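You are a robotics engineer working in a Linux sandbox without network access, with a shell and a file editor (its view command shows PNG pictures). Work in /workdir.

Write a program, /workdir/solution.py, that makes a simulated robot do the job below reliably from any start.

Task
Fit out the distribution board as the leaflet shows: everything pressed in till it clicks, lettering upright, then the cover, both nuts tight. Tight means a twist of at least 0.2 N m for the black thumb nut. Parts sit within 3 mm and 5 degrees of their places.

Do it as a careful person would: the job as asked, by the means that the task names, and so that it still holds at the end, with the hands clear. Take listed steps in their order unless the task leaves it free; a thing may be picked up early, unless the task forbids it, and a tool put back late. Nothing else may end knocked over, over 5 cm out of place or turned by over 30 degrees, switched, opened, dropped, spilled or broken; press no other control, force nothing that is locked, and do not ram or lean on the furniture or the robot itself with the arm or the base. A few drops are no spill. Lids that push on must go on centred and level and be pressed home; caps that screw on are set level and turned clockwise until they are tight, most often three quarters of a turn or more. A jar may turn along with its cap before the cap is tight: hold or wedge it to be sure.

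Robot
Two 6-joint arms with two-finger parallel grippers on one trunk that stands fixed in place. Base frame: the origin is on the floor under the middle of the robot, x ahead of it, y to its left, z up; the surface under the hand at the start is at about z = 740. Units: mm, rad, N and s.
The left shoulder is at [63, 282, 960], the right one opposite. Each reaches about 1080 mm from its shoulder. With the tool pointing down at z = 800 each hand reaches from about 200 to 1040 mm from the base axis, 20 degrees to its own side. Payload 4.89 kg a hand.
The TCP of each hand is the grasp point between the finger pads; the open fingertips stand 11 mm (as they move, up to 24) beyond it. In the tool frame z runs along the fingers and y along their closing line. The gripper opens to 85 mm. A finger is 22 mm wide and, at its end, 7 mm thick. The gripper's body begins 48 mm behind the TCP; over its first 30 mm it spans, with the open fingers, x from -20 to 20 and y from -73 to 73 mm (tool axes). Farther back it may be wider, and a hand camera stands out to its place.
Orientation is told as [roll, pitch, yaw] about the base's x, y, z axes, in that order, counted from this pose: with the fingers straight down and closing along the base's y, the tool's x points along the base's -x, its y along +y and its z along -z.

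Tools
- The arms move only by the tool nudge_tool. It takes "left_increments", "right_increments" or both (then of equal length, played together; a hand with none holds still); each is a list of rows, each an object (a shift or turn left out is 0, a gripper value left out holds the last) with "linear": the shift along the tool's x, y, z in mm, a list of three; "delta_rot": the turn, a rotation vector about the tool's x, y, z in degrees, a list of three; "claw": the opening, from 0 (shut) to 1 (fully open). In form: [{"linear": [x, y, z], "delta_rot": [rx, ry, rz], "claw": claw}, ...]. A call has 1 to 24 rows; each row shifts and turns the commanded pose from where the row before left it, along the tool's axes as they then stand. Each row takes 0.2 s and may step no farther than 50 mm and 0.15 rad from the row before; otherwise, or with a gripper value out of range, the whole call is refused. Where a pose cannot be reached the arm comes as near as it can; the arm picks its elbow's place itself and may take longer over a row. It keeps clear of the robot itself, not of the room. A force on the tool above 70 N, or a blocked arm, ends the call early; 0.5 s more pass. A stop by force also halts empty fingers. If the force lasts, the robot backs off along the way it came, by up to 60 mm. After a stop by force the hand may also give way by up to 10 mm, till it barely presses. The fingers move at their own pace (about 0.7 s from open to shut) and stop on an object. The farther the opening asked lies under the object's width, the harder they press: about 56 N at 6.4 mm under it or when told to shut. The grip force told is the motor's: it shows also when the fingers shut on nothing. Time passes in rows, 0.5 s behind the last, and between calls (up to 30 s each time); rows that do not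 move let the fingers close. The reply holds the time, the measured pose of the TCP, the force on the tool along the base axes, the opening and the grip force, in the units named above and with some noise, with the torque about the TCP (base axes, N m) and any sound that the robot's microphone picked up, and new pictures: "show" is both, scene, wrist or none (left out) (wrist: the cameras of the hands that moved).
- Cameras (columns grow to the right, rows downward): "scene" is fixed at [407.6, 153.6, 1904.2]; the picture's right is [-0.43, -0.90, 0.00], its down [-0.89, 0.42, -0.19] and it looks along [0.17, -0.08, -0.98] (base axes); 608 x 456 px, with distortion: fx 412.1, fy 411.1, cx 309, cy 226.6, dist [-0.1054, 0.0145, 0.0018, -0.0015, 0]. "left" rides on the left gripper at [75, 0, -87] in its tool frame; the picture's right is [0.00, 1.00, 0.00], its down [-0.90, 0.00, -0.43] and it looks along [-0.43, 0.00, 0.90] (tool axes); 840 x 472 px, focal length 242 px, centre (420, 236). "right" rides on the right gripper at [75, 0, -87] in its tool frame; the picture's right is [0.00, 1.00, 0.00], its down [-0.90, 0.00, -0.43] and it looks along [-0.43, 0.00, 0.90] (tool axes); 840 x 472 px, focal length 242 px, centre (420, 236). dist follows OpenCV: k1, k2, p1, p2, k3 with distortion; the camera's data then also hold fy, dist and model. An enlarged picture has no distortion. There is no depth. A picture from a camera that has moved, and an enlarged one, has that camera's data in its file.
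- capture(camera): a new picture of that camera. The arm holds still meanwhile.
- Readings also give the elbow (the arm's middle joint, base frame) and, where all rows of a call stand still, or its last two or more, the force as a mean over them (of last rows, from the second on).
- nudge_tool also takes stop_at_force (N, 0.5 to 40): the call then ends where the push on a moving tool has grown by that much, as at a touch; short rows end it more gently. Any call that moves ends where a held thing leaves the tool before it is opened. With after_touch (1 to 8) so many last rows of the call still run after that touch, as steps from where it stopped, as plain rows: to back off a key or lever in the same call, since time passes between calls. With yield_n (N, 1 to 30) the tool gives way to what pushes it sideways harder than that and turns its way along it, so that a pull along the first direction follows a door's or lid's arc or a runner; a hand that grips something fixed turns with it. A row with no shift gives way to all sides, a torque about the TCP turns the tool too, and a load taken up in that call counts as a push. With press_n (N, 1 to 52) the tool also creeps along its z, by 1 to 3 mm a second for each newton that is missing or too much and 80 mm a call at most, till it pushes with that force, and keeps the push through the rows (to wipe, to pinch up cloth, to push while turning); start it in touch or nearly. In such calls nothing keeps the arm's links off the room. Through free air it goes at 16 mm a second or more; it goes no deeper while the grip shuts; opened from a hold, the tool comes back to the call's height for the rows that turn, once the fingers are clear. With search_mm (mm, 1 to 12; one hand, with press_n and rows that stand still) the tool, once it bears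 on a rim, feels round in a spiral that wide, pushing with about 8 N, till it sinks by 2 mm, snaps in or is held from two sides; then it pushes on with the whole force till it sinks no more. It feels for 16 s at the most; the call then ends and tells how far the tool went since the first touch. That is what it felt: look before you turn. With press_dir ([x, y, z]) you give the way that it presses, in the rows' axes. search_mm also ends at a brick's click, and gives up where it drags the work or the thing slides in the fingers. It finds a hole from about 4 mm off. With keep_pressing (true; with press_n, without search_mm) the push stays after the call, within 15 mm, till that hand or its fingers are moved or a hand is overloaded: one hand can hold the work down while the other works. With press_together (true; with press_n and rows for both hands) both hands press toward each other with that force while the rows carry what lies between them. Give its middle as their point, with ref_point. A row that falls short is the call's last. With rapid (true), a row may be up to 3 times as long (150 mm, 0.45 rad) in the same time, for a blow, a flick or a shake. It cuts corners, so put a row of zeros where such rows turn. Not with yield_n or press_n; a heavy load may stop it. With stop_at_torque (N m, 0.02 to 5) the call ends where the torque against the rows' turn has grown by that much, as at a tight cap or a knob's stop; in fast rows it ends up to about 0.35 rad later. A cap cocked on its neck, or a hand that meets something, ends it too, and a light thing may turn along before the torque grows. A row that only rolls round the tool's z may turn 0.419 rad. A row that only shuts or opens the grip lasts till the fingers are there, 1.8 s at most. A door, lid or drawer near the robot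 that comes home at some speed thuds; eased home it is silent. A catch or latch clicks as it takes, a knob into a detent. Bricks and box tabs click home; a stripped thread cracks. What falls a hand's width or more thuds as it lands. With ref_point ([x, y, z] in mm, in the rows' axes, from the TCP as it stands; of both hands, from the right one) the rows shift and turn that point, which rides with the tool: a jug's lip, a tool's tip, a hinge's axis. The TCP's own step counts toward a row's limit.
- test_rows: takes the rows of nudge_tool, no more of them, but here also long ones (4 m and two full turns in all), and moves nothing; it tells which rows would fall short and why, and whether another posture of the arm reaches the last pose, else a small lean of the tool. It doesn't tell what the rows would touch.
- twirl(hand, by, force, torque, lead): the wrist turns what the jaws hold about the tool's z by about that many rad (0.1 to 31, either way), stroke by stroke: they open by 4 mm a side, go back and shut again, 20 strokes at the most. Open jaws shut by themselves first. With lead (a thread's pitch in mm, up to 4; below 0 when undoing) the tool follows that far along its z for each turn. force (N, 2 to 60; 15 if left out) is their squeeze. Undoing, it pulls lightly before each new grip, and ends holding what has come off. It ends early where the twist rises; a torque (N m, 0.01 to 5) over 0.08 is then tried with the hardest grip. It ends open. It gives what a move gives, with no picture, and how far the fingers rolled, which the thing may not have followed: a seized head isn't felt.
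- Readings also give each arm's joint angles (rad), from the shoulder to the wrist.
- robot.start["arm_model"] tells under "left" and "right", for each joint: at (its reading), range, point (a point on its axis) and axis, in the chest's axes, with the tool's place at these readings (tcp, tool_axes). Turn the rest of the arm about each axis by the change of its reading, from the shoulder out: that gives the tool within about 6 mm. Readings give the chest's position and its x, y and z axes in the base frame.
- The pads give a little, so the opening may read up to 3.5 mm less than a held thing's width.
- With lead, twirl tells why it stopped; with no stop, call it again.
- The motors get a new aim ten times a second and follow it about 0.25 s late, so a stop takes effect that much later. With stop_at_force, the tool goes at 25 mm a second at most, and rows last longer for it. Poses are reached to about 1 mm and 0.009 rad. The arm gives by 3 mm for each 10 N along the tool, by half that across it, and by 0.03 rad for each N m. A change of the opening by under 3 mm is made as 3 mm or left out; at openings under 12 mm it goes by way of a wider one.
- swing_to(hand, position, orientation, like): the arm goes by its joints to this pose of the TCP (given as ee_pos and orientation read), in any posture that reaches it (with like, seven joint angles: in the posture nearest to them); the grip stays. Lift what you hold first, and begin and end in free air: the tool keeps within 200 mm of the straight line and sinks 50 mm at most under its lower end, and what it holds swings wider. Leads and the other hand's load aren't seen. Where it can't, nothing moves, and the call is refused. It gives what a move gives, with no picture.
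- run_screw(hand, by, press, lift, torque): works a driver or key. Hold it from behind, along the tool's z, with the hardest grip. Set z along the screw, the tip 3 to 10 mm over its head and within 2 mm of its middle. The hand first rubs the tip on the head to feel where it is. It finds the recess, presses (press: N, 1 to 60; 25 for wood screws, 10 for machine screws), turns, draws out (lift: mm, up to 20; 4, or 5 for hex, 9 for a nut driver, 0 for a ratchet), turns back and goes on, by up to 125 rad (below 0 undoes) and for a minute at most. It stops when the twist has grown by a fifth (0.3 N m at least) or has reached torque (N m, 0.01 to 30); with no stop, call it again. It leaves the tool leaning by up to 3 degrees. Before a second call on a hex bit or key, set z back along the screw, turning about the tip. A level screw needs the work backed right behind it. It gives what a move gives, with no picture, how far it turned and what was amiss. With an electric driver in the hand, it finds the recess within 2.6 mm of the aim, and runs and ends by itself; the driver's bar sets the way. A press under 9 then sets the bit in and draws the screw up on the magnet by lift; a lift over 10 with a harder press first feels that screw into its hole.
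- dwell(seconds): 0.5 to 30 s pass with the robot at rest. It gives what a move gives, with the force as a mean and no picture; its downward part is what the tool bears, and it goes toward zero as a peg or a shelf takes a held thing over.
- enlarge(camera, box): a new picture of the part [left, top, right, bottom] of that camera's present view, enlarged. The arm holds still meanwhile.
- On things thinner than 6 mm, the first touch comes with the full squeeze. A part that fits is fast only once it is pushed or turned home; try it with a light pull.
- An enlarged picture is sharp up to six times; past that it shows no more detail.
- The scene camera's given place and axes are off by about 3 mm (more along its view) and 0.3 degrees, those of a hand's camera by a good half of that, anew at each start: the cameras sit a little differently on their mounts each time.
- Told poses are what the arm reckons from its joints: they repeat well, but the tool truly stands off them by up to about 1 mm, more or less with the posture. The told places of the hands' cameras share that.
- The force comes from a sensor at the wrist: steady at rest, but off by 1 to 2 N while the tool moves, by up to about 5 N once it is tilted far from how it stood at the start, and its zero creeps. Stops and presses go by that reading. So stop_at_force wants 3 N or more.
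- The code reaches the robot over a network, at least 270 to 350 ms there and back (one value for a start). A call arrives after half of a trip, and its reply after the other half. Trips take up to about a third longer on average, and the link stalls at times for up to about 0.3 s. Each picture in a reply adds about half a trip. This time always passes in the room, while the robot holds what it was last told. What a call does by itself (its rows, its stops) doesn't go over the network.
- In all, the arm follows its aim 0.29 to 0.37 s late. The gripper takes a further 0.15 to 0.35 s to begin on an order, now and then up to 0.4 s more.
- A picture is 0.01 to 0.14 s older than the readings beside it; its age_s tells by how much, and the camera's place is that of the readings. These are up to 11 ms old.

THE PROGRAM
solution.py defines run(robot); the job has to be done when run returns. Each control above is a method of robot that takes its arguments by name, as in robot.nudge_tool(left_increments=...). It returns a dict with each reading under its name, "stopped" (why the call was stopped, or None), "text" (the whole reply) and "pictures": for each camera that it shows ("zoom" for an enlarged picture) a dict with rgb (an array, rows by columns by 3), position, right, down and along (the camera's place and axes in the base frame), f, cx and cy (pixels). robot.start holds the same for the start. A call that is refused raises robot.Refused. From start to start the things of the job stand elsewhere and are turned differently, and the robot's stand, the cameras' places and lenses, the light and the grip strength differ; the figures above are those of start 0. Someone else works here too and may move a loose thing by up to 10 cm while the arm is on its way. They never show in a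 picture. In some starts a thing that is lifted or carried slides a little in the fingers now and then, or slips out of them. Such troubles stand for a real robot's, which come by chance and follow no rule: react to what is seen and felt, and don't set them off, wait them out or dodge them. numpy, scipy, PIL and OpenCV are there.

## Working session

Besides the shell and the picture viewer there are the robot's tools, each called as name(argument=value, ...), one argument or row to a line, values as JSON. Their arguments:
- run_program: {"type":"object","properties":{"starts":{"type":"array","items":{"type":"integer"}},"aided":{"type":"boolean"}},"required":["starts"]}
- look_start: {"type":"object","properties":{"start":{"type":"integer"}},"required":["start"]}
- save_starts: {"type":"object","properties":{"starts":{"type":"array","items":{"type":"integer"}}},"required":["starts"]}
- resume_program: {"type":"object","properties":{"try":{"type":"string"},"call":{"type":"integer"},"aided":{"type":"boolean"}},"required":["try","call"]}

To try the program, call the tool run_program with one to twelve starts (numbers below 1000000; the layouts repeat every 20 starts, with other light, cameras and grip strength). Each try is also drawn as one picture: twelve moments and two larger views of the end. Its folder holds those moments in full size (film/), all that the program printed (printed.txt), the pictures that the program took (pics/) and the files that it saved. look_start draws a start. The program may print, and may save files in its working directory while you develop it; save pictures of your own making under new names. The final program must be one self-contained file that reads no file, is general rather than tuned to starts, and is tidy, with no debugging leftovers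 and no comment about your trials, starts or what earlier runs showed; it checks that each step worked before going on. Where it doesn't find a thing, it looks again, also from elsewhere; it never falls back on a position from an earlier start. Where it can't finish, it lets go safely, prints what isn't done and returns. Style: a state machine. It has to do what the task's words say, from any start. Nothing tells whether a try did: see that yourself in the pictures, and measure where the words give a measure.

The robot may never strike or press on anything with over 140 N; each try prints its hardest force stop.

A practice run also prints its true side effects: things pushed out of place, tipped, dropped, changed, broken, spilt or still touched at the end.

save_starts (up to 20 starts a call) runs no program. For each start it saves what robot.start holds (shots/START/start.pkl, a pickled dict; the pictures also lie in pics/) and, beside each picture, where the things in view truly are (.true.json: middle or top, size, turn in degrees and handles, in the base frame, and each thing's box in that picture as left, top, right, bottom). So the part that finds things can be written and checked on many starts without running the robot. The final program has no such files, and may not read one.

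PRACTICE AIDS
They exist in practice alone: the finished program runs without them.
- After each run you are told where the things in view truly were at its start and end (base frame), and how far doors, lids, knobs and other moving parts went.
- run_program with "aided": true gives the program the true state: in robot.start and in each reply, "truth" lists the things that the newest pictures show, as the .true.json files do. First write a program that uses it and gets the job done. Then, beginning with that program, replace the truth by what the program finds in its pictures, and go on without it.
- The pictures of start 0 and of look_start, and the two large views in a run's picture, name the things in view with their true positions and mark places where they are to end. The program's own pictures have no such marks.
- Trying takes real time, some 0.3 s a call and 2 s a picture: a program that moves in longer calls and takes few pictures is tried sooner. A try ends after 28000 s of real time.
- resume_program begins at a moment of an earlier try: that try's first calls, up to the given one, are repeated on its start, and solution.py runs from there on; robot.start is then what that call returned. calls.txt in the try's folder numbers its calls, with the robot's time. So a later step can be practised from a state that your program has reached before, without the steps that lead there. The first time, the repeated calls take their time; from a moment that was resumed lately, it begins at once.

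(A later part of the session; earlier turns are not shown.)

```bash
cd /workdir && cat src/40_arm.py src/45_room.py
```

```text
# ---------------------------------------------------------------------- arms

OPEN = 85.0
DOWN = np.diag([-1.0, 1.0, -1.0])


def tip(opening):
    """How far the fingertips stand beyond the TCP."""
    return 0.96 * np.sqrt(57.15 ** 2 - (opening / 2 - 4.9) ** 2) - 30.3


def gripper_boxes(opening, shut):
    """The ranges, in the tool's frame, that the gripper fills between two openings: fingers first, in pairs."""
    inner, outer, end = shut / 2, opening / 2, tip(shut)
    finger = [(11, (inner, outer + 7), (end - 37.5, end)), (7.5, (inner + 7, outer + 14.5), (end - 45, end - 6)),
              (19.5, (inner, outer + 35), (-50, end - 36))]
    return ([(x, sorted(s * np.array(y)), z) for x, y, z in finger for s in (-1, 1)]
            + [(20, 75, (-98, -47)), (42, 42, (-300, -98)), ((-54, 65), 15, (-118, -80)), ((65, 100), 15, (-117, -88))])


@lru_cache(None)
def gripper_shape(opening):
    return Shape([box(*ranges, BLACK) for ranges in gripper_boxes(opening, opening)])


@lru_cache(None)
def gripper_blocks(opening, shut):
    """The room that the gripper needs, with more to spare the farther a piece is from the fingertips."""
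    blocks = sum((block(corners(*ranges)) for ranges in gripper_boxes(opening, shut)), Blocks())
    blocks.halves[4:] += np.array([1.5, 1.5, 4, 6, 5, 5])[:, None]
    return blocks


def open_pads_shape():
    """The fully open pads as the hand's camera sees them."""
    rim = [(s * (6.25 + 4.75 * np.cos(a)), 6.25 + 4.75 * np.sin(a))
           for s in (-1, 1) for a in np.linspace(0, np.pi / 2, 5)] + [(11, -26.5), (-11, -26.5)]
    return Shape([Solid([(x, s * y, z) for x, z in rim for y in layer], colour)
                  for s in (-1, 1) for layer, colour in (((42.7, 44.23), BLACK), ((44.23, 49.31), GREY))])


def frames(x, y, positions):
    T = np.tile(np.eye(4), (len(positions), 1, 1))
    T[:, :3] = np.stack([x, y, np.cross(x, y), positions], axis=2)
    return T


class Arm:
    """One arm's reach and links, in the posture that it starts in. Poses come in stacks."""
    UPPER, FORE, SIDE, WRIST, TOOL = 425.0, 392.0, 134.0, 100.0, 242.0

    def __init__(self, side, start):
        self.side, self.sign = side, 1 if side == "left" else -1
        self.base = np.add(start["chest position"], start["arm_model"][side]["point"][0])

    def bearings(self, positions, approaches):
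        """The wrist's middle, the arm's direction, the normal of its plane and the wrist's outward axis."""
        wrist = positions - self.TOOL * approaches
        x, y, _ = (wrist - self.base).T
        phi = np.arctan2(y, x) + self.sign * np.arcsin(self.SIDE / np.maximum(np.hypot(x, y), self.SIDE))
        radial = np.column_stack([np.cos(phi), np.sin(phi), 0 * phi])
        lateral = np.cross(Z, radial)
        return wrist, radial, lateral, unit(np.cross(approaches, lateral))

    def rolls(self, T):
        """The last joint's angle: zero with the camera toward the robot."""
        outward = self.bearings(T[:, :3, 3], T[:, :3, 2])[3]
        return np.arctan2((T[:, :3, 0] * np.cross(T[:, :3, 2], outward)).sum(1), -(T[:, :3, 0] * outward).sum(1))

    def poses(self, positions, approaches, rolls):
        outward = self.bearings(positions, approaches)[3]
        x = np.sin(rolls)[:, None] * np.cross(approaches, outward) - np.cos(rolls)[:, None] * outward
        return frames(x, np.cross(approaches, x), positions)

    def stretch(self, T):
        """The distance from the shoulder to the forearm's end."""
        wrist, radial, _, outward = self.bearings(T[:, :3, 3], T[:, :3, 2])
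        end = wrist - self.WRIST * outward - self.base
        return np.hypot((end * radial).sum(1), end[:, 2])

    def reaches(self, T):
        lateral, stretch = self.bearings(T[:, :3, 3], T[:, :3, 2])[2], self.stretch(T)
        return ((stretch < 805) & (stretch > 230) & (np.abs((T[:, :3, 2] * lateral).sum(1)) < 0.9)
                & (np.abs(self.rolls(T)) < np.radians(170)))

    def links(self, T):
        wrist, radial, lateral, outward = self.bearings(T[:, :3, 3], T[:, :3, 2])
        knuckle = wrist - self.WRIST * outward
        end = knuckle + self.sign * self.SIDE * lateral
        far = np.minimum(self.stretch(T), self.UPPER + self.FORE)
        lean = (np.arctan2(((end - self.base) * radial).sum(1), end[:, 2] - self.base[2])
                - np.arccos(np.clip((self.UPPER ** 2 + far ** 2 - self.FORE ** 2) / (2 * self.UPPER * far), -1, 1)))
        elbow = self.base + self.UPPER * (np.sin(lean)[:, None] * radial + np.cos(lean)[:, None] * Z)
        links = [(frames(unit(end - elbow), lateral, (end + elbow) / 2), (self.FORE / 2 + 42, 45, 42)),
                 (frames(outward, lateral, (end + knuckle) / 2), (42, self.SIDE / 2 + 50, 42)),
                 (frames(outward, lateral, (wrist + knuckle) / 2), (self.WRIST / 2 + 55, 42, 42))]
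        return Blocks(np.stack([poses for poses, _ in links], axis=1), np.tile([h for _, h in links], (len(T), 1)))

    def glide(self, A, B, pace):
        """Poses from A to B, at most pace mm apart, on which the last joint stays within its range."""
        rolls = self.rolls(np.array([A, B]))
        count = max(1, int(np.ceil(apart(A, B)[0] / pace)))
        while True:
            t = np.linspace(0, 1, count + 1)[:, None]
            T = self.poses(A[:3, 3] + t * (B[:3, 3] - A[:3, 3]), unit(A[:3, 2] + t * (B[:3, 2] - A[:3, 2])),
                           rolls[0] + t[:, 0] * (rolls[1] - rolls[0]))
            turned = np.linalg.norm(rotvec(T[:-1, :3, :3].swapaxes(1, 2) @ T[1:, :3, :3]), axis=1).max()
            if turned <= 0.14:
                return T[1:]
            count = int(np.ceil(count * turned / 0.135))


class Blocked(Exception):
    """A hand met something where the way seemed free."""


class Dropped(Exception):
    """The part is no longer between the fingers."""


class NoWay(Exception):
    """No route leads to a pose."""


@dataclass
class Load:
    """What a hand holds: G is the tool's pose in the part's frame."""
    shape: Shape
    G: np.ndarray
    width: float


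class Hand(Arm):
    """An arm with its gripper and camera, and the calls that work them."""

    def __init__(self, side, robot, readings):
        super().__init__(side, robot.start)
        self.robot, self.readings = robot, readings
        picture = robot.start["pictures"][side]
        self.whole = View(picture, inverse(self.pose) @ camera_of(picture))
        self.mount_error = np.eye(4)
        self.load = None
        self.clicks = 0

    def reading(self, name):
        return np.array(self.readings[f"{self.side}_{name}"], float)

    @property
    def pose(self):
        return pose(self.reading("ee_pos"), Rotation.from_euler("xyz", self.reading("orientation")).as_matrix() @ DOWN)

    @property
    def opening(self):
        return float(np.clip(self.reading("opening"), 0, OPEN))

    @property
    def held_pose(self):
        return self.pose @ inverse(self.load.G)

    @property
    def blocks(self):
        """The room that the gripper and its load take, in the tool's frame."""
        blocks = gripper_blocks(round(self.opening), round(self.opening))
        return blocks + self.load.shape.blocks.at(inverse(self.load.G)) if self.load else blocks

    def note(self, reply):
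        self.readings.update({key: value for key, value in reply.items() if key != "pictures"})
        self.clicks += any(line.startswith("heard") and ("snap" in line or "click" in line)
                           for line in reply["text"].splitlines())
        if self.load and self.opening < self.load.width - 7:
            raise Dropped
        return reply

    def send(self, rows, **options):
        return self.note(self.robot.nudge_tool(**{f"{self.side}_increments": rows}, **options))

    def follow(self, poses, **options):
        """Runs through the poses. Tells whether the hand was stopped on the way."""
        for some in np.array_split(poses, -(-len(poses) // 24)):
            steps = [inverse(a) @ b for a, b in zip([self.pose, *some], some)]
            rows = [{"linear": s[:3, 3].tolist(), "delta_rot": np.degrees(rotvec(s[:3, :3])).tolist()} for s in steps]
            if self.send(rows, **options)["stopped"]:
                return True
        return False

    def go(self, goal, pace=40.0):
        """Goes straight to the goal through free air."""
        for _ in range(3):
            if self.follow(self.glide(self.pose, goal, pace)):
                raise Blocked
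            if max(apart(self.pose, goal)) < 2.5:
                return
        raise Blocked

    def feel(self, goal, pace, force):
        """Goes straight toward the goal till it meets this force. Tells whether it did."""
        return self.follow(self.glide(self.pose, goal, pace), stop_at_force=force)

    def creep(self, goal, pace=5.0, force=6.0):
        """Goes to the goal close by other things, ready to stop at a touch."""
        if self.feel(goal, pace, force):
            raise Blocked

    def settle(self, goal, point, within=0.25):
        """Works off what the joints lag, till a point of the tool's frame stands where the goal has it."""
        for _ in range(4):
            if np.linalg.norm((carry(self.pose, point) - carry(goal, point))[:2]) < within and apart(self.pose, goal)[1] < 0.25:
                return
            self.follow(self.glide(self.pose, goal, 10))

    def grip(self, opening):
        if abs(opening - self.opening) > 1.5 or opening == 0:
            self.send([{"claw": float(np.clip(opening / OPEN, 0, 1))}])

    def let_go(self, opening):
        self.load = None
        self.grip(opening)

    def picture(self, frame):
        picture = self.note(self.robot.enlarge(camera=self.side, box=[float(v) for v in frame]))["pictures"]["zoom"]
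        return View(picture, camera_of(picture) @ self.mount_error, [(gripper_shape(round(self.opening)), self.pose)])

    def look(self, points):
        """A picture, enlarged as far as it still holds these points."""
        size = self.whole.size
        pixels = np.clip(self.whole.project(carry(inverse(self.pose), points)), 0, size)
        extent = size * np.clip(((np.ptp(pixels, axis=0) + 12) / size).max(), 1 / 5, 1)
        corner = np.clip((pixels.min(0) + pixels.max(0) - extent) / 2, 0, size - extent)
        return self.picture([*corner, *(corner + extent)])

    def calibrate(self):
        """Finds from the open fingers how the camera truly sits on the gripper. Tells whether they showed well."""
        view = self.picture([260, 200, 580, 380])
        view.hidden = []
        found = fit(open_pads_shape(), self.pose, [view], slack(1.2, 0.15), (4, 2.5, 1.5, 0.8, 0.5))
        if found.quality > 0.5:
            self.mount_error = self.mount_error @ inverse(view.camera) @ self.pose @ inverse(found.T) @ view.camera
        return found.quality > 0.7

# ------------------------------------------------------------------ the room

@dataclass(eq=False)
class Thing:
    """A loose thing. lost: it is not at T. sure: it is known which way round it lies."""
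    kind: Kind
    T: np.ndarray = None
    lost: bool = False
    sure: bool = False

    @property
    def centre(self):
        return carry(self.T, self.kind.shape.centre)


TABLE_TOP = block(corners((0, 1600), 1200, (TABLE - 100, TABLE)))
NEIGHBOURS = (block(corners((0, 1600), (760, 1200), (TABLE, TABLE + 200)))
              + block(corners((0, 1600), (-1200, -760), (TABLE, TABLE + 200)))
              + block(corners((1240, 1600), 1200, (TABLE, TABLE + 300))))
TRUNK = block(corners((-200, 190), 400, (0, 1100)))
UNSEEN = block(corners((0, 1600), 1200, (TABLE, TABLE + 270)))


class Room:
    """What is known of the board, the parts fitted in it and the loose things."""

    def __init__(self):
        self.board = None
        self.assembly = BOARD.shape
        self.fitted = []
        self.loose = []
        self.mat = WORK_AREA

    def note_fitted(self, thing, seat):
        self.loose.remove(thing)
        self.fitted.append((thing.kind.shape, seat))
        solids = [Solid(carry(seat, s.points), s.colour, s.is_print) for s in thing.kind.shape.solids]
        self.assembly = Shape(self.assembly.solids + solids)

    def loose_shapes(self, *without):
        return [(t.kind.shape, t.T) for t in self.loose if not t.lost and t not in without]

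    def known(self, *without):
        """The shapes and poses of all known things but these."""
        built = [(shape, self.board @ seat) for shape, seat in [(BOARD.shape, np.eye(4))] + self.fitted]
        return built + self.loose_shapes(*without)

    def obstacles(self, *without):
        return TABLE_TOP + NEIGHBOURS + TRUNK + (UNSEEN if self.board is None else blocks_of(self.known(*without)))

    def free_places(self, thing, count=10):
        """Places on the mat with room all round, not far from the robot nor from the thing."""
        places = grid(np.clip(self.mat + [[50], [-50]], (380, -500), (800, 500)), 20, TABLE)
        posts = block([(0, 0, 5), (0, 0, 100)]).at(spun(np.eye(4), 0 * Z, places, [0]))
        room = posts.gaps(bounds_of(self.known(thing)), thing.kind.shape.radius + 90) - thing.kind.shape.radius
        cost = np.linalg.norm(places - thing.centre, axis=1) / 300 + np.abs(places[:, 0] - 560) / 250 - room / 25
        cost[room < 8] = np.inf
        found = []
        while len(found) < count and np.isfinite(cost.min()):
            found.append((cost.min() + 3.6, places[cost.argmin()]))
            cost[np.linalg.norm(places - found[-1][1], axis=1) < 80] = np.inf
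        return found
```

```bash
cd /workdir && cat src/50_plan.py src/55_leaflet.py
```

```text
# ------------------------------------------------------------------ planning

STANDOFF = 90.0
STEEPEST = np.cos(np.radians(66))
WAY_IN = np.array([pose(-back * Z) for back in (0, 20, 45, STANDOFF)])
WAY_UP = np.array([pose(up * Z) for up in (20, 45, STANDOFF)])


@dataclass
class Grasps:
    """Tool poses in a part's frame that share a grip, with how poor a hold each gives."""
    G: np.ndarray
    cost: np.ndarray
    width: float
    fitting: bool


@lru_cache(None)
def grasps_of(kind):
    """For each grip, the ways to lay the fingers on it that keep the gripper off the rest of the part."""
    found = []
    for number, stretch in enumerate(kind.grips):
        frame, (half_x, half_width, half_z) = stretch.poses[0], stretch.halves[0]
        width = round(2 * half_width, 1)
        turns = np.array([pose(R=turn(Y, a) @ turn(Z, b)) for a in range(0, 360, 10) for b in (0, 180)])
        depths = [*np.arange(-3, 2, 0.8), *np.arange(2, 22, 1.5)]
        shifts = np.array([pose((x, 0, z)) for x in range(-9, 10, 3) for z in depths])
        tips = (turns[:, None] @ shifts).reshape(-1, 4, 4)
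        cells = (np.arange(12) + 0.5) / 6 - 1
        face = np.array([(u * half_x, 0, v * half_z) for u in cells for v in cells])
        across, _, along = ((face - tips[:, None, :3, 3]) @ tips[:, :3, :3]).transpose(2, 0, 1)
        touching = (np.abs(across) < 10) & (along < -0.5) & (along > -30)
        area = touching.mean(1) * 4 * half_x * half_z
        off_centre = np.linalg.norm(touching @ face / np.maximum(touching.sum(1), 1)[:, None], axis=1)
        cost = (5 * np.maximum(0, 1 - area / min(330, 3.4 * half_x * half_z)) + 0.08 * off_centre
                + 0.3 * np.maximum(0, -along.max(1)) + 0.03 * np.abs(across.mean(1)))
        fitting = number < kind.fitting_grips
        G = frame @ tips[area > 65] @ pose(-tip(width) * Z)
        body = kind.shape.blocks
        apart_from_grip = body.gaps(block([frame[:3, 3]]), 1) > 0
        body = Blocks(body.poses[apart_from_grip], body.halves[apart_from_grip])
        gaps = gripper_blocks(min(width + 8, OPEN), width + 2.2).at(G).gaps(body, 1)
        clear = gaps.reshape(len(G), -1).min(1) > 0.9
        found.append(Grasps(G[clear], cost[area > 65][clear] + 0.3 * (not fitting), width, fitting))
    return found


def clearance(hand, tools, opening, width, obstacles):
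    """For each tool pose: the least gap to anything there and on the ways in and up; -inf if out of reach."""
    poses = np.concatenate([tools[:, None] @ WAY_IN, WAY_UP @ tools[:, None]], axis=1)
    reached = hand.reaches(poses.reshape(-1, 4, 4)).reshape(poses.shape[:2]).all(1)
    gaps = np.full(len(tools), -np.inf)
    if reached.any():
        poses = poses[reached].reshape(-1, 4, 4)
        fingers = gripper_blocks(opening, width).at(poses).gaps(obstacles, 6).reshape(reached.sum(), -1)
        links = hand.links(poses).gaps(obstacles, 21).reshape(reached.sum(), -1) - 15
        gaps[reached] = np.minimum(fingers.min(1), links.min(1))
    return gaps


def strain(hand, tools):
    """How awkward each tool pose is for the arm."""
    return 0.15 * np.abs(hand.rolls(tools)) + np.maximum(0, hand.stretch(tools) - 760) / 40


def above_table(tools, width):
    blocks = gripper_blocks(min(width + 12, OPEN), width)
    poses = tools[:, None] @ blocks.poses
    return (poses[..., 2, 3] - (np.abs(poses[..., 2, :3]) * blocks.halves).sum(2)).min(1) - TABLE


@dataclass
class Move:
    """One pick and place: the part goes to target, which is its seat or a place on the mat.

    G is the tool's pose in the part's frame. The closing fingers turn the part on the mat by twist degrees."""
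    hand: Hand
    G: np.ndarray
    width: float
    opening: float
    target: np.ndarray
    fitting: bool
    cost: float
    twist: float = 0.0


def twisted(kind, T, degrees):
    return nudged(T, np.append(0 * Z, np.radians(degrees) * Z), carry(T, kind.shape.centre))


def release_opening(width):
    return min(width + 7, OPEN)


class Planner:
    """Finds the next move that brings a thing nearer to its seat."""

    def __init__(self, room, hands, thing, seat, *ignored):
        self.hands, self.kind = hands, thing.kind
        self.obstacles = room.obstacles(thing, *ignored)
        self.off_table = Blocks(self.obstacles.poses[1:], self.obstacles.halves[1:])
        self.seats = np.array([room.board @ seat @ pose(R=R) for R in (np.eye(3), *self.kind.alike)])
        self.places = room.free_places(thing)
        self.fits = {}

    def next_move(self, T):
        """The first move of the shortest chain of moves to the seat."""
        return next(filter(None, (self.chain(T, stops) for stops in range(4))), None)

    def move_aside(self, T, twists=(0,)):
        """A move to a free place that leaves the thing lying as it does."""
        for twist in twists:
            if moves := list(self.staging_moves(T, [self.kind.rest_near(T)], twist)):
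                return min(moves, key=lambda move: move.cost)
        return None

    def chain(self, T, stops):
        if stops == 0:
            return min(self.fitting_moves(T), key=lambda move: move.cost, default=None)
        now = self.kind.rest_near(T)
        rests = [rest for rest in self.kind.rests[:6] if rest is now or rest[2, 2] > T[2, 2] + 0.3]
        rests = [rest for rest in rests if angle(rest[2, :3], T[2, :3]) < 125 and 1 - rest[2, 2] < stops - 0.5]
        moves = sorted(self.staging_moves(T, rests), key=lambda move: move.cost)
        chains = (replace(move, cost=move.cost + rest.cost) for move in moves[:24 // stops]
                  if (rest := self.chain(move.target, stops - 1)))
        return min(itertools.islice(chains, 3), key=lambda move: move.cost, default=None)

    def picks(self, hand, T, grasps, cost, twist=0):
        """The best few of these grasps that the hand can take at T: index, opening and cost of each."""
        tools = twisted(self.kind, T, twist) @ grasps.G
        usable = np.nonzero(np.isfinite(cost) & (tools[:, 2, 2] < -STEEPEST))[0]
        height = above_table(tools[usable], grasps.width)
        cost = cost[usable] + 0.25 * np.maximum(0, 3 - height) + strain(hand, tools[usable])
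        order = [i for i in np.argsort(cost) if height[i] > 1.4]
        best = {}
        for first in range(0, len(order), 100):
            index = np.array(order[first:first + 100])
            if len(best) > 3 or best and cost[index[0]] > min(pick[2] for pick in best.values()) + 1:
                break
            for spare in (14, 8):
                opening, some = min(grasps.width + spare + abs(twist) / 2, OPEN), tools[usable[index]]
                gaps = clearance(hand, some, opening, grasps.width, self.off_table)
                if twist:
                    to_part = gripper_blocks(opening, opening).at(some).gaps(self.kind.shape.blocks.at(T), 6)
                    gaps = np.minimum(gaps, to_part.reshape(len(some), -1).min(1))
                total = cost[index] + 0.4 * (6 - gaps) + (spare < 14)
                for i, value in zip(usable[index[gaps > 1.5]], total[gaps > 1.5]):
                    way = tuple(np.round(20 * grasps.G[i, :3, 0]))
                    if way not in best or value < best[way][2]:
                        best[way] = (i, opening, value)
        return sorted(best.values(), key=lambda pick: pick[2])[:3]

    def seat_costs(self, hand, grasps):
        """For each grasp: what it costs at the best of the equal seats, and which that is."""
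        if (hand, id(grasps)) not in self.fits:
            tilt = np.degrees(np.arccos(np.clip(-grasps.G[:, 2, 2], -1, 1)))
            on_axis = np.hypot(*grasps.G[:, :2, 3].T) < 0.5
            usable = np.nonzero((on_axis & (tilt < 1) if self.kind is NUT else tilt < 35) & (grasps.cost < 4))[0]
            costs = np.full((len(self.seats), len(tilt)), np.inf)
            for row, seat in zip(costs, self.seats):
                tools = seat @ grasps.G[usable]
                gaps = clearance(hand, tools, release_opening(grasps.width), grasps.width, self.obstacles)
                cost = tilt[usable] / 3 + strain(hand, tools) + 0.25 * np.maximum(0, 2.5 - gaps)
                row[usable] = np.where(gaps > 0.9, cost, np.inf)
            self.fits[hand, id(grasps)] = costs.min(0), costs.argmin(0)
        return self.fits[hand, id(grasps)]

    def fitting_moves(self, T):
        for hand, grasps in itertools.product(self.hands, grasps_of(self.kind)):
            if grasps.fitting and T[2, 2] > 0.5:
                at_seat, seat = self.seat_costs(hand, grasps)
                for i, opening, cost in self.picks(hand, T, grasps, grasps.cost + at_seat):
                    cost += crossing(hand, T)
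                    yield Move(hand, grasps.G[i], grasps.width, opening, self.seats[seat[i]], True, cost)

    def staging_moves(self, T, rests, twist=0):
        """Moves to the mat that leave the part in one of these rests."""
        for hand, rest, grasps in itertools.product(self.hands, rests, grasps_of(self.kind)):
            put = shifted(rest, TABLE * Z) @ grasps.G
            height = above_table(put, grasps.width)
            leans = (1 + put[:, 2, 2]) ** 2 + (1 + (T @ grasps.G)[:, 2, 2]) ** 2
            cost = grasps.cost + 0.25 * np.maximum(0, 4 - height) + 12 * leans
            cost = np.where((put[:, 2, 2] < -STEEPEST) & (height > 2), cost, np.inf)
            for i, opening, cost in self.picks(hand, T, grasps, cost, twist):
                for target, more in self.targets(hand, rest, grasps.G[i], grasps.width):
                    total = cost + more + crossing(hand, T) + 3 * (1 - rest[2, 2])
                    yield Move(hand, grasps.G[i], grasps.width, opening, target, False, total, twist)

    def targets(self, hand, rest, G, width):
        """The best few poses on the mat, well apart in heading, in which the hand can leave the part."""
        if not self.places:
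            return
        yaws = np.arange(0, 360, 15)
        pivot = carry(rest, self.kind.shape.centre) * (1, 1, 0)
        poses = spun(rest, pivot, np.array([place for _, place in self.places]), yaws)
        gaps = clearance(hand, poses @ G, min(width + 12, OPEN), width, self.off_table)
        cost = np.repeat([cost for cost, _ in self.places], len(yaws)) + strain(hand, poses @ G) + 0.5 * (6 - gaps)
        cost = np.where(gaps > 3, cost + crossing(hand, poses), np.inf).reshape(-1, len(yaws))
        for _ in range(3):
            place, yaw = np.unravel_index(cost.argmin(), cost.shape)
            if np.isfinite(cost[place, yaw]):
                yield poses[place * len(yaws) + yaw], cost[place, yaw]
            cost[:, np.cos(np.radians(yaws - yaws[yaw])) > 0.2] = np.inf


def crossing(hand, T):
    """What it costs for a hand to work over on the other's side."""
    return np.maximum(0.0, 60 - hand.sign * T[..., 1, 3]) / 120


def route(hand, goal, obstacles, room=14.0):
    """Poses by which the hand and its load get to the goal with room to spare, or None."""
    start, body = hand.pose, hand.blocks

    def gaps(poses):
        return np.minimum(body.at(poses).gaps(obstacles, room + 1).reshape(len(poses), -1).min(1),
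                          hand.links(poses).gaps(obstacles, room + 11).reshape(len(poses), -1).min(1) - 10)

    def raised(T, z, inward):
        return shifted(T, (z - T[2, 3]) * Z + inward * unit((hand.base - T[:3, 3]) * (1, 1, 0)))

    def options():
        yield [goal]
        for more, inward in itertools.product((0, 35, 70, 120, 180, 260), (0, 100)):
            z = max(start[2, 3], goal[2, 3]) + more
            over = [raised(start, z, inward), raised(goal, z, inward)]
            hub = pose((460, (start[1, 3] + goal[1, 3]) / 2, z), DOWN)
            for ways in (over, [over[0], hub, over[1]]):
                yield ways + [goal]

    ends = np.array([start, goal])
    for ways in options():
        ways = [b for a, b in zip([start, *ways], ways) if max(apart(a, b)) > 1 or b is goal]
        poses = np.vstack([hand.glide(a, b, 12) for a, b in zip([start, *ways], ways)])
        aside = np.linalg.norm(poses[:, None, :2, 3] - ends[:, :2, 3], axis=2)
        needed = np.minimum(room, (gaps(ends) - 0.5 + 0.2 * aside).min(1))
        within = hand.reaches(poses) | (np.linalg.norm(poses[:, :3, 3] - start[:3, 3], axis=1) < 25)
        if within.all() and (gaps(poses) >= needed).all():
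            return ways
    return None


def viewpoints(hands, point, normal, obstacles, blockers, heights):
    """Hands and poses from which a camera sees a point that faces along normal: the best first, well apart."""
    offsets = [(r * np.cos(a), r * np.sin(a), up) for r in (0, 70, 130, 190) for up in heights
               for a in np.radians(range(0, 360 if r else 1, 30))]
    rolls = np.radians(range(-150, 151, 30))
    positions, offers = np.repeat(point + np.array(offsets), len(rolls), axis=0), []
    for hand in hands:
        tools = hand.poses(positions, np.tile(-Z, (len(positions), 1)), np.tile(rolls, len(offsets)))
        cameras = tools @ hand.whole.camera
        sight = point - cameras[:, :3, 3]
        _, down, ahead = (unit(sight)[:, None] @ cameras[:, :3, :3])[:, 0].T
        facing = -unit(sight) @ normal
        cost = np.linalg.norm(sight, axis=1) / 100 + 7 - 3 * facing - 4 * ahead + strain(hand, tools) + crossing(hand, tools)
        usable = hand.reaches(tools) & (facing > 0.4) & (ahead > 0.75) & (down < 0.12) & (down > -0.5)
        offers += [(cost[i], hand, tools[i], cameras[i, :3, 3]) for i in np.nonzero(usable)[0]]
    used = []
    for _, hand, tool, eye in sorted(offers, key=lambda offer: offer[0]):
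        rays = unit(point - eye + 4 * np.vstack([np.eye(3), -np.eye(3)]))
        if (all(np.linalg.norm(eye - other) > 110 for other in used)
                and (gripper_blocks(OPEN, OPEN).at(tool) + hand.links(tool[None])).gaps(obstacles).min() > 25
                and all(shape.cast(T, eye, rays)[0].min() > np.linalg.norm(point - eye) - 8 for shape, T in blockers)):
            used.append(eye)
            yield hand, tool

# ----------------------------------------------------------------- the steps

@dataclass(eq=False)
class Step:
    """One part to fit: its seat in the board's frame, and how far above that it may first bear."""
    kind: Kind
    seat: np.ndarray
    bears: float = 3.0


RAIL = 14.5
BREAKER_SLOTS = (18, 36, 54, 72)
PLAN_PANEL = corners((55, 146), (8, 82), [0])
PLAN_STRIPS = np.array([(x, 45.7, 0) for x in (105.9, 111.6, 117.3, 123.0)])
PLAN_PAPER = np.array([(x, 21.0, 0) for x in range(82, 120, 3)])
INKS = {GREEN: (-1, 1.4, -0.4), RED: (1.4, -0.8, -0.6), BLUE: (-0.9, -0.3, 1.2), YELLOW: (0.8, 0.6, -1.4)}


def read_breaker_order(view, sheet):
    """The breakers' colours from left to right in the leaflet's plan view, or None if they don't show plainly."""
    def colours(points):
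        return np.log(sample(view.blurred(1.5), view.project(carry(sheet, points))) + 8)

    paper, readings = np.median(colours(PLAN_PAPER), axis=0), []
    for shift, order in itertools.product(np.arange(-2, 2.1, 0.5), itertools.permutations(INKS)):
        inks = np.mean([colours(PLAN_STRIPS + (shift, up, 0)) for up in (-1, 0, 1)], axis=0) - paper
        inks -= inks.mean(1, keepdims=True)
        likeness = (unit(inks) * unit([INKS[colour] for colour in order])).sum(1)
        readings.append(((likeness * np.minimum(1, np.linalg.norm(inks, axis=1) / 0.25)).min(), order))
    score, order = max(readings)
    return order if score > 0.5 else None


def leaflet_steps(breaker_order):
    return [Step(NEUTRAL_BAR, pose((-45, 68, 12))), Step(EARTH_BAR, pose((45, 68, 12))),
            Step(SURGE_BASE, pose((-36, 0, RAIL))), Step(MAIN_SWITCH, pose((-63, 0, RAIL))),
            Step(CARTRIDGE, pose((-36, 0, RAIL + 22))), Step(TRIP, pose((-9, 0, RAIL))),
            *(Step(BREAKERS[colour], pose((x, 0, RAIL))) for colour, x in zip(breaker_order, BREAKER_SLOTS)),
            Step(BUSBAR, pose((36, -32.5, 49.65))), Step(COVER, pose((0, 0, 28))),
            *(Step(NUT, pose((x, y, 75)), 12.0) for x, y in STUDS)]
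```

```bash
cd /workdir && cat src/60_job.py dev/hooks.py
```

```text
# ------------------------------------------------------------------- the job

BIG_THINGS = [BOARD, LEAFLET, COVER]
PARTS = [CARTON, NEUTRAL_BAR, EARTH_BAR, MAIN_SWITCH, SURGE_BASE, CARTRIDGE, TRIP, *BREAKERS.values()]
DARK_PARTS = [BUSBAR, NUT, NUT]
SURVEY_HEIGHT = TABLE + 310
SURVEY_STATIONS = (((520, 130), (825, 170), (825, 430), (520, 400)), ((430, 60), (700, 60), (760, 310), (600, 500)))
WIDE = (140, 0, 700, 315)
TRIES = 14


def around(point, radius):
    return point + radius * np.array(corners(1, 1, [0]))


def levelled(kind, T):
    """T set square on the table, if it is about so."""
    rest = kind.rest_near(T)
    centre = carry(T, kind.shape.centre)
    height = TABLE + carry(rest, kind.shape.centre)[2]
    if angle(rest[2, :3], T[2, :3]) > 6 or abs(centre[2] - height) > 4:
        return T
    R = aligning(T[:3, :3] @ rest[2, :3], Z) @ T[:3, :3]
    return pose((*centre[:2], height) - R @ kind.shape.centre, R)


class Job:
    """The state machine: each state is a method that does one thing, checks it and returns the next state."""

    def __init__(self, robot):
        self.robot = robot
        readings = dict(robot.start)
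        self.hands = [Hand(side, robot, readings) for side in ("left", "right")]
        self.room = Room()
        self.steps = None
        self.surveys = self.tries = self.troubles = 0
        self.thing = self.move = self.seat = self.reason = None

    def run(self):
        state = self.survey
        while state:
            try:
                state = state()
            except Dropped:
                state = self.after_trouble(self.after_drop)
            except (Blocked, NoWay, self.robot.Refused):
                state = self.after_trouble(self.back_off)

    def after_trouble(self, state):
        self.troubles += 1
        return state if self.troubles < 25 else self.fail("the arms kept being stopped") if self.troubles < 28 else None

    def fail(self, reason):
        self.reason = self.reason or reason
        return self.finish

    # -- moving about

    def other(self, hand):
        return self.hands[hand is self.hands[0]]

    def obstacles(self, hand):
        other = self.other(hand)
        held = [self.thing] if hand.load else []
        return self.room.obstacles(*held) + other.blocks.at(other.pose) + other.links(other.pose[None])

    def travel(self, hand, goal, park_other=True):
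        if park_other:
            self.park(self.other(hand))
        ways = route(hand, goal, self.obstacles(hand))
        if ways is None:
            raise NoWay
        for way in ways:
            hand.go(way)

    def park(self, hand):
        goal = pose((450, hand.sign * 500, TABLE + 340), DOWN)
        if apart(hand.pose, goal)[0] > 30:
            self.travel(hand, goal, park_other=False)

    # -- looking

    def refind(self, thing, view):
        """Fits a loose thing anew in a close view. Tells whether it is still about where it was."""
        kind, known = thing.kind, self.room.known(thing)
        found = fit(kind.shape, levelled(kind, thing.T), [view], slack((4, 4, 0.8), (0.5, 0.5, 5)), (5, 2.5, 1.2, 0.8), known)
        if found.quality > 0.5 and found.count > 15:
            thing.T = found.T
            return True
        return False

    def review(self, view, *without):
        """Notes which of the other loose things in this view are gone from their places."""
        for thing in self.room.loose:
            shape = thing.kind.shape
            if thing in without or thing.lost or view.scale(thing.centre) < 0.9:
                continue
            if view.holds(view.project(carry(thing.T, shape.edges[0]))).mean() > 0.6:
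                found = fit(shape, thing.T, [view], slack(2.5, 1.5), (4, 2), self.room.known(thing))
                thing.lost = found.count > 40 and found.quality < 0.3

    def search_for(self, things, views, area, ways):
        """Looks for lost things in these views."""
        evidence = [Evidence(view, self.room.known()) for view in views]
        for group in (BIG_THINGS, PARTS, DARK_PARTS):
            wanted = [thing for thing in things if thing.lost and thing.kind in group]
            for kind, T in search([thing.kind for thing in wanted], evidence, self.room.known(), area, ways=ways):
                thing = next(thing for thing in wanted if thing.lost and thing.kind is kind)
                thing.T, thing.lost, thing.sure = levelled(kind, T), False, False

    # -- states: finding out what there is

    def survey(self):
        """Looks the whole mat over from above, and finds what is not yet known."""
        room, views, first = self.room, [], self.room.board is None
        for hand in self.hands:
            hand.grip(OPEN)
            calibrated = not first
            for x, y in SURVEY_STATIONS[self.surveys % 2]:
                self.travel(hand, pose((x, hand.sign * y, SURVEY_HEIGHT), DOWN))
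                calibrated = calibrated or hand.calibrate()
                views.append(hand.picture(WIDE))
        self.travel(hand, pose((480, -40, SURVEY_HEIGHT), turn(Y, -42) @ DOWN))
        views.append(hand.picture((210, 40, 630, 276)))
        self.surveys += 1
        if first:
            evidence = [Evidence(view) for view in views]
            room.mat = mat_outline(evidence)
            found = search(BIG_THINGS, evidence, [], room.mat)
            room.board = dict(found).get(BOARD)
            if room.board is None:
                return self.survey if self.surveys < 3 else self.fail("the board was not found")
            room.loose = [Thing(kind, dict(found).get(kind), kind not in dict(found))
                          for kind in BIG_THINGS[1:] + PARTS + DARK_PARTS]
        for view in views * (not first):
            self.review(view)
        self.search_for(room.loose, views, room.mat, 3 if first else 6)
        if any(thing.lost for thing in room.loose if thing.kind is not CARTON) and self.surveys < 2:
            return self.survey
        return self.choose if self.steps else self.read_leaflet

    def read_leaflet(self):
        leaflet = self.room.loose[0]
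        if leaflet.lost:
            return self.fail("the leaflet was not found")
        sheet = leaflet.T @ SHEET
        panel = carry(sheet, PLAN_STRIPS.mean(0))
        elsewhere = viewpoints(self.hands, panel, sheet[:3, 2], self.room.obstacles(), self.room.known(leaflet), (150, 220))
        for hand, tool in itertools.chain([(self.hands[1], None)], itertools.islice(elsewhere, 3)):
            if tool is not None:
                self.travel(hand, tool)
            view = hand.look(carry(leaflet.T, LEAFLET.shape.points))
            sheet = fit(LEAFLET.shape, leaflet.T, [view], slack(3, 1), (4, 2, 1), self.room.known(leaflet)).T @ SHEET
            if order := read_breaker_order(hand.look(carry(sheet, PLAN_PANEL)), sheet):
                self.steps = leaflet_steps(order)
                return self.choose
        return self.fail("the leaflet could not be read")

    def choose(self):
        """Takes up the leaflet's next step."""
        if not self.steps:
            return self.finish
        step = self.steps[0]
        seat = (self.room.board @ step.seat)[:3, 3]
        self.thing = min((thing for thing in self.room.loose if thing.kind is step.kind),
                         key=lambda thing: np.inf if thing.lost else np.linalg.norm(thing.centre - seat))
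        self.tries += 1
        if self.tries > TRIES:
            return self.fail(f"the {step.kind.name} could not be fitted")
        if any(thing.lost and thing.T is not None for thing in self.room.loose):
            return self.seek
        if self.thing.lost:
            return self.survey if self.surveys < 6 else self.fail(f"the {step.kind.name} was not found")
        return self.identify if step.kind.mark and not self.thing.sure else self.plan

    def seek(self):
        """Looks from several sides round the place where a lost thing was last."""
        thing = next(thing for thing in self.room.loose if thing.lost and thing.T is not None)
        point, views = np.append(thing.centre[:2], TABLE + 20), []
        area = np.clip(point[:2] + [[-180], [180]], *WORK_AREA)
        for hand, tool in itertools.islice(viewpoints(self.hands, point, Z, self.room.obstacles(), [], (220, 290)), 4):
            self.travel(hand, tool)
            hand.grip(OPEN)
            views.append(hand.look(around(point, 170)))
            self.review(views[-1])
            if len(views) > 1:
                self.search_for(self.room.loose, views, area, 6)
            if not thing.lost:
                return self.choose
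        thing.T = None
        return self.choose

    def identify(self):
        """Finds which way round a nearly symmetric part lies, by looking for its mark."""
        thing, room = self.thing, self.room
        point, normal, colour = thing.kind.mark
        doubtful = list(range(len(thing.kind.twins) + 1))
        untried = list(doubtful)
        while untried and len(doubtful) > 1:
            V = thing.kind.variants(thing.T)[untried.pop(0)]
            sights = viewpoints(self.hands, carry(V, point), V[:3, :3] @ normal, room.obstacles(), room.known(thing),
                                (110, 150, 210))
            hand, tool = next(sights, (None, None))
            if hand is None:
                continue
            self.travel(hand, tool)
            view = hand.look(around(thing.centre, 90))
            if not self.refind(thing, view):
                thing.lost = True
                return self.choose
            variants = thing.kind.variants(thing.T)
            signs = {i: mark_shows(view, thing.kind, variants[i], room.known(thing)) for i in doubtful}
            doubtful = [i for i in doubtful if signs[i]] or [i for i in doubtful if signs[i] is None] or doubtful
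            untried = [i for i in untried if i in doubtful]
        thing.T, thing.sure = thing.kind.variants(thing.T)[doubtful[0]], len(doubtful) == 1
        return self.plan

    # -- states: fetching a part

    def plan(self):
        """Chooses the next move: of the part itself, or of another that hems it in."""
        thing, seat = self.thing, self.steps[0].seat
        planner = Planner(self.room, self.hands, thing, seat)
        self.move = planner.next_move(thing.T) or planner.move_aside(thing.T, (0, 12, -12))
        for other in self.room.loose:
            if (not self.move and other is not thing and other.kind.grips and not other.lost
                    and np.linalg.norm(other.centre - thing.centre) < other.kind.shape.radius + 130
                    and Planner(self.room, self.hands, thing, seat, other).move_aside(thing.T)):
                self.move = Planner(self.room, self.hands, other, seat).move_aside(other.T)
                self.thing = other if self.move else thing
        self.move = self.move or planner.move_aside(thing.T, (24, -24, 36, -36))
        if not self.move:
            return self.fail(f"the {thing.kind.name} lies where the fingers cannot take it")
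        self.seat = inverse(self.room.board) @ self.move.target
        return self.approach

    def grasp_pose(self):
        return twisted(self.thing.kind, self.thing.T, self.move.twist) @ self.move.G

    def approach(self):
        """Stands off the part and looks whether it still lies as planned."""
        thing, move, hand = self.thing, self.move, self.move.hand
        self.travel(hand, self.grasp_pose() @ WAY_IN[-1])
        hand.grip(OPEN)
        view = hand.look(around(thing.centre, thing.kind.shape.radius + 60))
        planned = thing.T
        thing.lost = not self.refind(thing, view)
        self.review(view, thing)
        if thing.kind.twins and not thing.kind.mark and not thing.lost:
            thing.T = best_variant(thing.kind, thing.T, [Evidence(view, self.room.known(thing))])
        if any(t.lost and t.T is not None for t in self.room.loose) or max(apart(planned, thing.T)) > 10:
            return self.choose
        if clearance(hand, self.grasp_pose()[None], move.opening, move.width, self.room.obstacles(thing))[0] < 0.3:
            return self.choose
        return self.grasp

    def grasp(self):
        thing, move, hand = self.thing, self.move, self.move.hand
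        tool = self.grasp_pose()
        hand.grip(move.opening)
        hand.creep(tool @ pose(-35 * Z))
        hand.settle(tool @ pose(-35 * Z), tip(move.width) * Z, 0.5)
        if hand.feel(tool, 3, 5) and apart(hand.pose, tool)[0] > 2.5:
            raise Blocked
        hand.grip(0)
        if not -4 < hand.opening - move.width < 2.5 + abs(move.twist) / 3:
            hand.grip(move.opening)
            raise Blocked
        G = inverse(twisted(thing.kind, thing.T, move.twist)) @ hand.pose
        hand.load = Load(thing.kind.shape, G @ pose((move.G[:3, 3] - G[:3, 3]) @ G[:3, 1] * Y), hand.opening)
        hand.go(shifted(hand.pose, 15 * Z), 5)
        hand.go(shifted(hand.pose, 45 * Z), 20)
        return self.bring if move.fitting else self.set_down

    def see_load(self, points):
        """Takes a picture and finds in it how the part lies in the fingers. Returns it, or None if the part isn't seen."""
        hand, shape = self.move.hand, self.thing.kind.shape
        view = hand.look(np.vstack([carry(hand.held_pose, shape.points), points]))
        prior = slack((3, 0.6, 3), (0.7, 5, 0.7), hand.pose[:3, :3])
        found = fit(shape, hand.held_pose, [view], prior, (3, 1.5, 0.8, 0.6), self.room.known(self.thing))
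        if found.quality < 0.65:
            slides = [pose((x, 0, z + 15), turn(Y, a)) @ pose(-15 * Z)
                      for x in (-6, 0, 6) for z in (-5, 0, 6, 12) for a in (-24, -12, 0, 12, 24)]
            rough = [fit(shape, hand.pose @ slide @ inverse(hand.load.G), [view], prior, (4, 2)) for slide in slides]
            again = fit(shape, max(rough, key=lambda f: f.quality).T, [view], prior, (1.5, 0.8, 0.6))
            found = again if again.quality > found.quality + 0.05 else found
        if found.quality < 0.45:
            return None
        hand.load.G = inverse(found.T) @ hand.pose
        view.hidden.append((shape, found.T))
        return view

    def set_down(self):
        """Stands the part on the mat and lets go."""
        thing, hand, target = self.thing, self.move.hand, self.move.target
        self.travel(hand, shifted(target, 40 * Z) @ hand.load.G)
        self.see_load(around(carry(target, thing.kind.shape.centre), 40))
        hand.go(shifted(target, 30 * Z) @ hand.load.G, 10)
        if not hand.feel(shifted(target, 4 * Z) @ hand.load.G, 3, 5):
            hand.feel(shifted(target, -14 * Z) @ hand.load.G, 0.8, 4)
        thing.T = levelled(thing.kind, hand.held_pose)
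        hand.let_go(min(hand.opening + 12, OPEN))
        hand.go(hand.pose @ pose(-25 * Z), 8)
        hand.go(hand.pose @ pose(-55 * Z), 25)
        return self.choose

    def put_aside(self):
        """Finds a free place for the part in the hand, to take it anew."""
        hand, kind = self.move.hand, self.thing.kind
        planner = Planner(self.room, self.hands, self.thing, self.steps[0].seat)
        for rest in sorted(kind.rests, key=lambda rest: -rest[2, :3] @ hand.held_pose[2, :3])[:2]:
            for target, _ in planner.targets(hand, rest, hand.load.G, hand.load.width):
                self.move = replace(self.move, target=target, fitting=False)
                return self.set_down
        return self.fail("there is no free place on the mat")

    # -- states: fitting a part

    def over_seat(self, aside, up):
        return self.room.board @ shifted(self.seat, (aside, 0, up)) @ self.move.hand.load.G

    def way_down(self):
        """The height from which the part comes down freely, and how far aside and how low it may come so."""
        hand, obstacles = self.move.hand, self.room.obstacles(self.thing)
        heights = np.arange(120, 9, -3)

        def lowest(aside, room):
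            gaps = hand.blocks.at([self.over_seat(aside, up) for up in heights]).gaps(obstacles, 20)
            free = np.minimum.accumulate(gaps.reshape(len(heights), -1).min(1)) > room
            return heights[max(free.sum() - 1, 0)]

        low = min(((aside, lowest(aside, 2.8)) for aside in (0, 4, -4)), key=lambda way: way[1] + 3 * abs(way[0]))
        return lowest(low[0], 15), low

    def see_seat(self):
        """Finds the part in the fingers and the board in one picture."""
        view = self.see_load(carry(self.room.board, np.clip(around(self.seat[:3, 3], 70), -120, 120)))
        if view is None:
            return False
        found = fit(self.room.assembly, self.room.board, [view], slack((2, 2, 1.5), (0.25, 0.25, 0.6)), (3, 1.5, 0.8, 0.6))
        if found.quality > 0.45:
            self.room.board = found.T
        return found.quality > 0.45

    def fingers_fit(self):
        hand = self.move.hand
        return clearance(hand, self.over_seat(0, 0)[None], release_opening(hand.load.width), hand.load.width,
                         self.room.obstacles(self.thing))[0] > -0.3

    def bring(self):
        """Carries the part over its seat."""
        high, (aside, _) = self.way_down()
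        self.travel(self.move.hand, self.over_seat(aside, high))
        self.misses = 0
        return self.insert if self.see_seat() and self.fingers_fit() else self.put_aside

    def insert(self):
        """Lowers the part into its seat till it bears."""
        hand, step = self.move.hand, self.steps[0]
        high, (aside, low) = self.way_down()
        hand.go(self.over_seat(aside, max(low, hand.held_pose[2, 3] - (self.room.board @ self.seat)[2, 3])), 10)
        if not hand.feel(self.over_seat(aside, low), 5, 6) and self.see_seat() and self.fingers_fit():
            foot = inverse(hand.load.G)[:3, 3]
            if aside:
                hand.feel(self.over_seat(0, low), 2, 8)
            hand.settle(self.over_seat(0, low), foot)
            if not hand.feel(self.over_seat(0, step.bears + 1), 2, 6):
                hand.feel(self.over_seat(0, -4), 0.6, 5)
            if self.height() < step.bears:
                return self.screw if step.kind is NUT else self.press
        hand.go(shifted(hand.pose, (high - self.height()) * Z), 10)
        self.misses += 1
        return self.insert if self.misses < 3 and self.see_seat() and self.fingers_fit() else self.put_aside

    def height(self):
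        """How far the part in the hand stands above its seat."""
        return (inverse(self.room.board @ self.seat) @ self.move.hand.held_pose)[2, 3]

    def press(self):
        """Pushes the part home till it clicks."""
        hand = self.move.hand
        hand.clicks = 0
        hand.feel(shifted(hand.pose, -24 * Z), 1.0, 15 if self.thing.kind is COVER else 40)
        if not hand.clicks and self.thing.kind is not COVER:
            hand.send([{}] * 12, press_n=52)
            hand.send([{}] * 6, press_n=1)
        self.thing.T = hand.held_pose
        hand.let_go(release_opening(hand.load.width))
        return self.verify

    def screw(self):
        hand = self.move.hand
        self.thing.T, hand.load = hand.held_pose, None
        for _ in range(4):
            reply = hand.note(self.robot.twirl(hand=hand.side, by=25, force=20, torque=0.4, lead=1.0))
            if reply["stopped"]:
                break
        return self.verify

    def verify(self):
        """Draws the hand back and looks whether the part sits in its place."""
        hand, thing, room = self.move.hand, self.thing, self.room
        hand.go(hand.pose @ pose(-25 * Z), 6)
        hand.go(hand.pose @ pose(-50 * Z), 25)
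        hand.grip(OPEN)
        shape, seat = thing.kind.shape, room.board @ self.seat
        view = hand.look(np.vstack([carry(seat, shape.points), around(seat[:3, 3], 60)]))
        board = fit(room.assembly, room.board, [view], slack(1.5, 0.3), (2, 1, 0.6), [(shape, seat)]).T
        found = fit(shape, board @ self.seat, [view], slack(2, 2), (3, 1.5, 0.8, 0.6), [(room.assembly, board)])
        distance, tilt = apart(found.T, board @ self.seat)
        print('VERIFY', found.quality, found.count, show(inverse(board @ self.seat) @ found.T), 'clicks', hand.clicks)
        room.note_fitted(thing, self.seat)
        self.steps.pop(0)
        self.tries = 0
        return self.choose

    # -- states: when something goes wrong

    def after_drop(self):
        hand = self.move.hand
        self.thing.T, self.thing.lost = hand.held_pose, True
        hand.load = None
        hand.go(shifted(hand.pose, 60 * Z), 20)
        return self.choose

    def back_off(self):
        """Draws back from an unexpected touch, and has what lies there looked at anew."""
        hand = self.move.hand if self.move else None
        if hand and hand.pose[2, 3] < TABLE + 160:
            hand.go(shifted(hand.pose, 70 * Z) if hand.load else hand.pose @ pose(-70 * Z), 10)
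        if hand and hand.load:
            return self.put_aside
        if self.thing in self.room.loose:
            self.thing.lost = True
        return self.choose if self.steps else self.survey

    def finish(self):
        for hand in self.hands:
            if not hand.load:
                self.park(hand)
        if self.reason:
            left = ", ".join(step.kind.name for step in self.steps) if self.steps else "everything"
            print(f"Not done, because {self.reason}. Still to fit: {left}.")
        else:
            print("The board is fitted out.")


def run(robot):
    Job(robot).run()


# ---- development hooks (not part of the final program)
import time as _time, traceback as _tb, pickle as _pk
np.set_printoptions(suppress=True, precision=2, linewidth=200)
def show(T): return f"{T[:3,3].round(2)} rot {np.degrees(rotvec(T[:3,:3])).round(2)}"
_J=[None]; _n=[0]; _t0=_time.time(); _calls=[0]; _pics=[0]
def _wrap_state(name):
    f=getattr(Job,name)
    def g(self,*a):
        _J[0]=self
        try: _pk.dump(dict(state=name,board=self.room.board,mat=self.room.mat,fitted=[s for _,s in self.room.fitted],loose=[(t.kind.name,t.T,t.lost,t.sure) for t in self.room.loose],cal=[h.mount_error for h in self.hands],calls=_calls[0]),open('states.pkl','ab'))
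        except Exception: pass
        print(f"== {name} [{self.thing.kind.name if self.thing else ''}] t={self.hands[0].readings['time']:.0f} call={_calls[0]} real={_time.time()-_t0:.0f}",flush=True)
        try: r=f(self,*a)
        except Exception as e:
            print('!! EXC',type(e).__name__,e,[f'{x.name}:{x.lineno}' for x in _tb.extract_tb(e.__traceback__) if x.name!='g'],flush=True); raise
        if name=='plan' and self.move:
            m=self.move;a=self.grasp_pose();b=m.target@m.G
            print(f"   move {self.thing.kind.name} at {self.thing.centre.round()} {m.hand.side} w{m.width:.0f}/{m.opening:.0f} tilt {angle(a[:3,2],-Z):.0f}>{angle(b[:3,2],-Z):.0f} twist {m.twist} cost {m.cost:.1f} tip {carry(m.G,tip(m.width)*Z).round(1)} to {'seat' if m.fitting else m.target[:2,3].round()}")
        if name in('survey','seek'): print('   ',[(t.kind.name,None if t.T is None else t.centre.round().tolist(),round(t.T[2,2],1) if t.T is not None else '') for t in self.room.loose if name=='survey'],'LOST',[t.kind.name for t in self.room.loose if t.lost])
        if name=='read_leaflet' and self.steps: print('   ',[s.kind.name for s in self.steps[6:10]])
        return r
    g.__name__=name
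    setattr(Job,name,g)
for _s in 'survey read_leaflet choose seek identify plan approach grasp set_down put_aside bring insert press push screw verify after_drop back_off finish check'.split():
    if hasattr(Job,_s): _wrap_state(_s)
_note=Hand.note
def _note2(self,reply):
    _calls[0]+=1
    extra=[l for l in reply['text'].split('\n') if l and not l.startswith(('left_','right_','chest','time','left joints','right joints'))]
    if 'zoom' in (reply.get('pictures') or {}): _pics[0]+=1
    elif extra: print('   >',self.side,np.array(reply[self.side+'_ee_pos']),'F',np.array(reply[self.side+'_contact_force']),'M',np.array(reply[self.side+'_ft_torque']),'w',reply[self.side+'_opening'],[e.replace('the force on the tool changed by as much as was asked; the commanded pose now lies on the row\'s line, as far along as the tool got','touch')[:420] for e in extra])
    return _note(self,reply)
Hand.note=_note2
_fit=fit
def fit(shape,T,views,prior,windows=(3.0,1.5,0.8),others=()):
    r=_fit(shape,T,views,prior,windows,others)
    caller=_tb.extract_stack()[-2].name
    if caller in('refind','see_load','see_seat','verify','calibrate','read_leaflet') or (caller=='review' and r.quality<0.45 and r.count>40):
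        print(f"   fit {caller} pic{_calls[0]} r{shape.radius:.0f} q {r.quality:.2f} n {r.count} moved {show(inverse(T)@r.T)} sd {r.spread[:3].round(2) if r.spread is not None else None}")
        v=views[0];im=getattr(v,'_im',None)
        if im is None: im=v._im=v.rgb[:,:,::-1].copy()
        l=outline(v,shape,r.T,others)
        if len(l.points):
            for p,s in zip(l.place(r.T)[1],l.strong): cv2.circle(im,(int(p[0]*16),int(p[1]*16)),14,(255,0,255) if s else (0,255,255),-1,cv2.LINE_AA,4)
        cv2.imwrite(f'fit{_calls[0]:04d}.jpg',im,[1,85])
    return r
_height=Job.height
def _h2(self):
    r=_height(self);print('   height',show(inverse(self.room.board@self.seat)@self.move.hand.held_pose),'F',self.move.hand.reading('contact_force'));return r
Job.height=_h2
_grip=Hand.grip
def _g2(self,o):
    _grip(self,o)
    if o==0: print('   gripped',self.opening,self.reading('grasp_force'),self.reading('contact_force'))
Hand.grip=_g2
_ms=mark_shows
def mark_shows(*a):
    r=_ms(*a);print('   mark',r);return r
```

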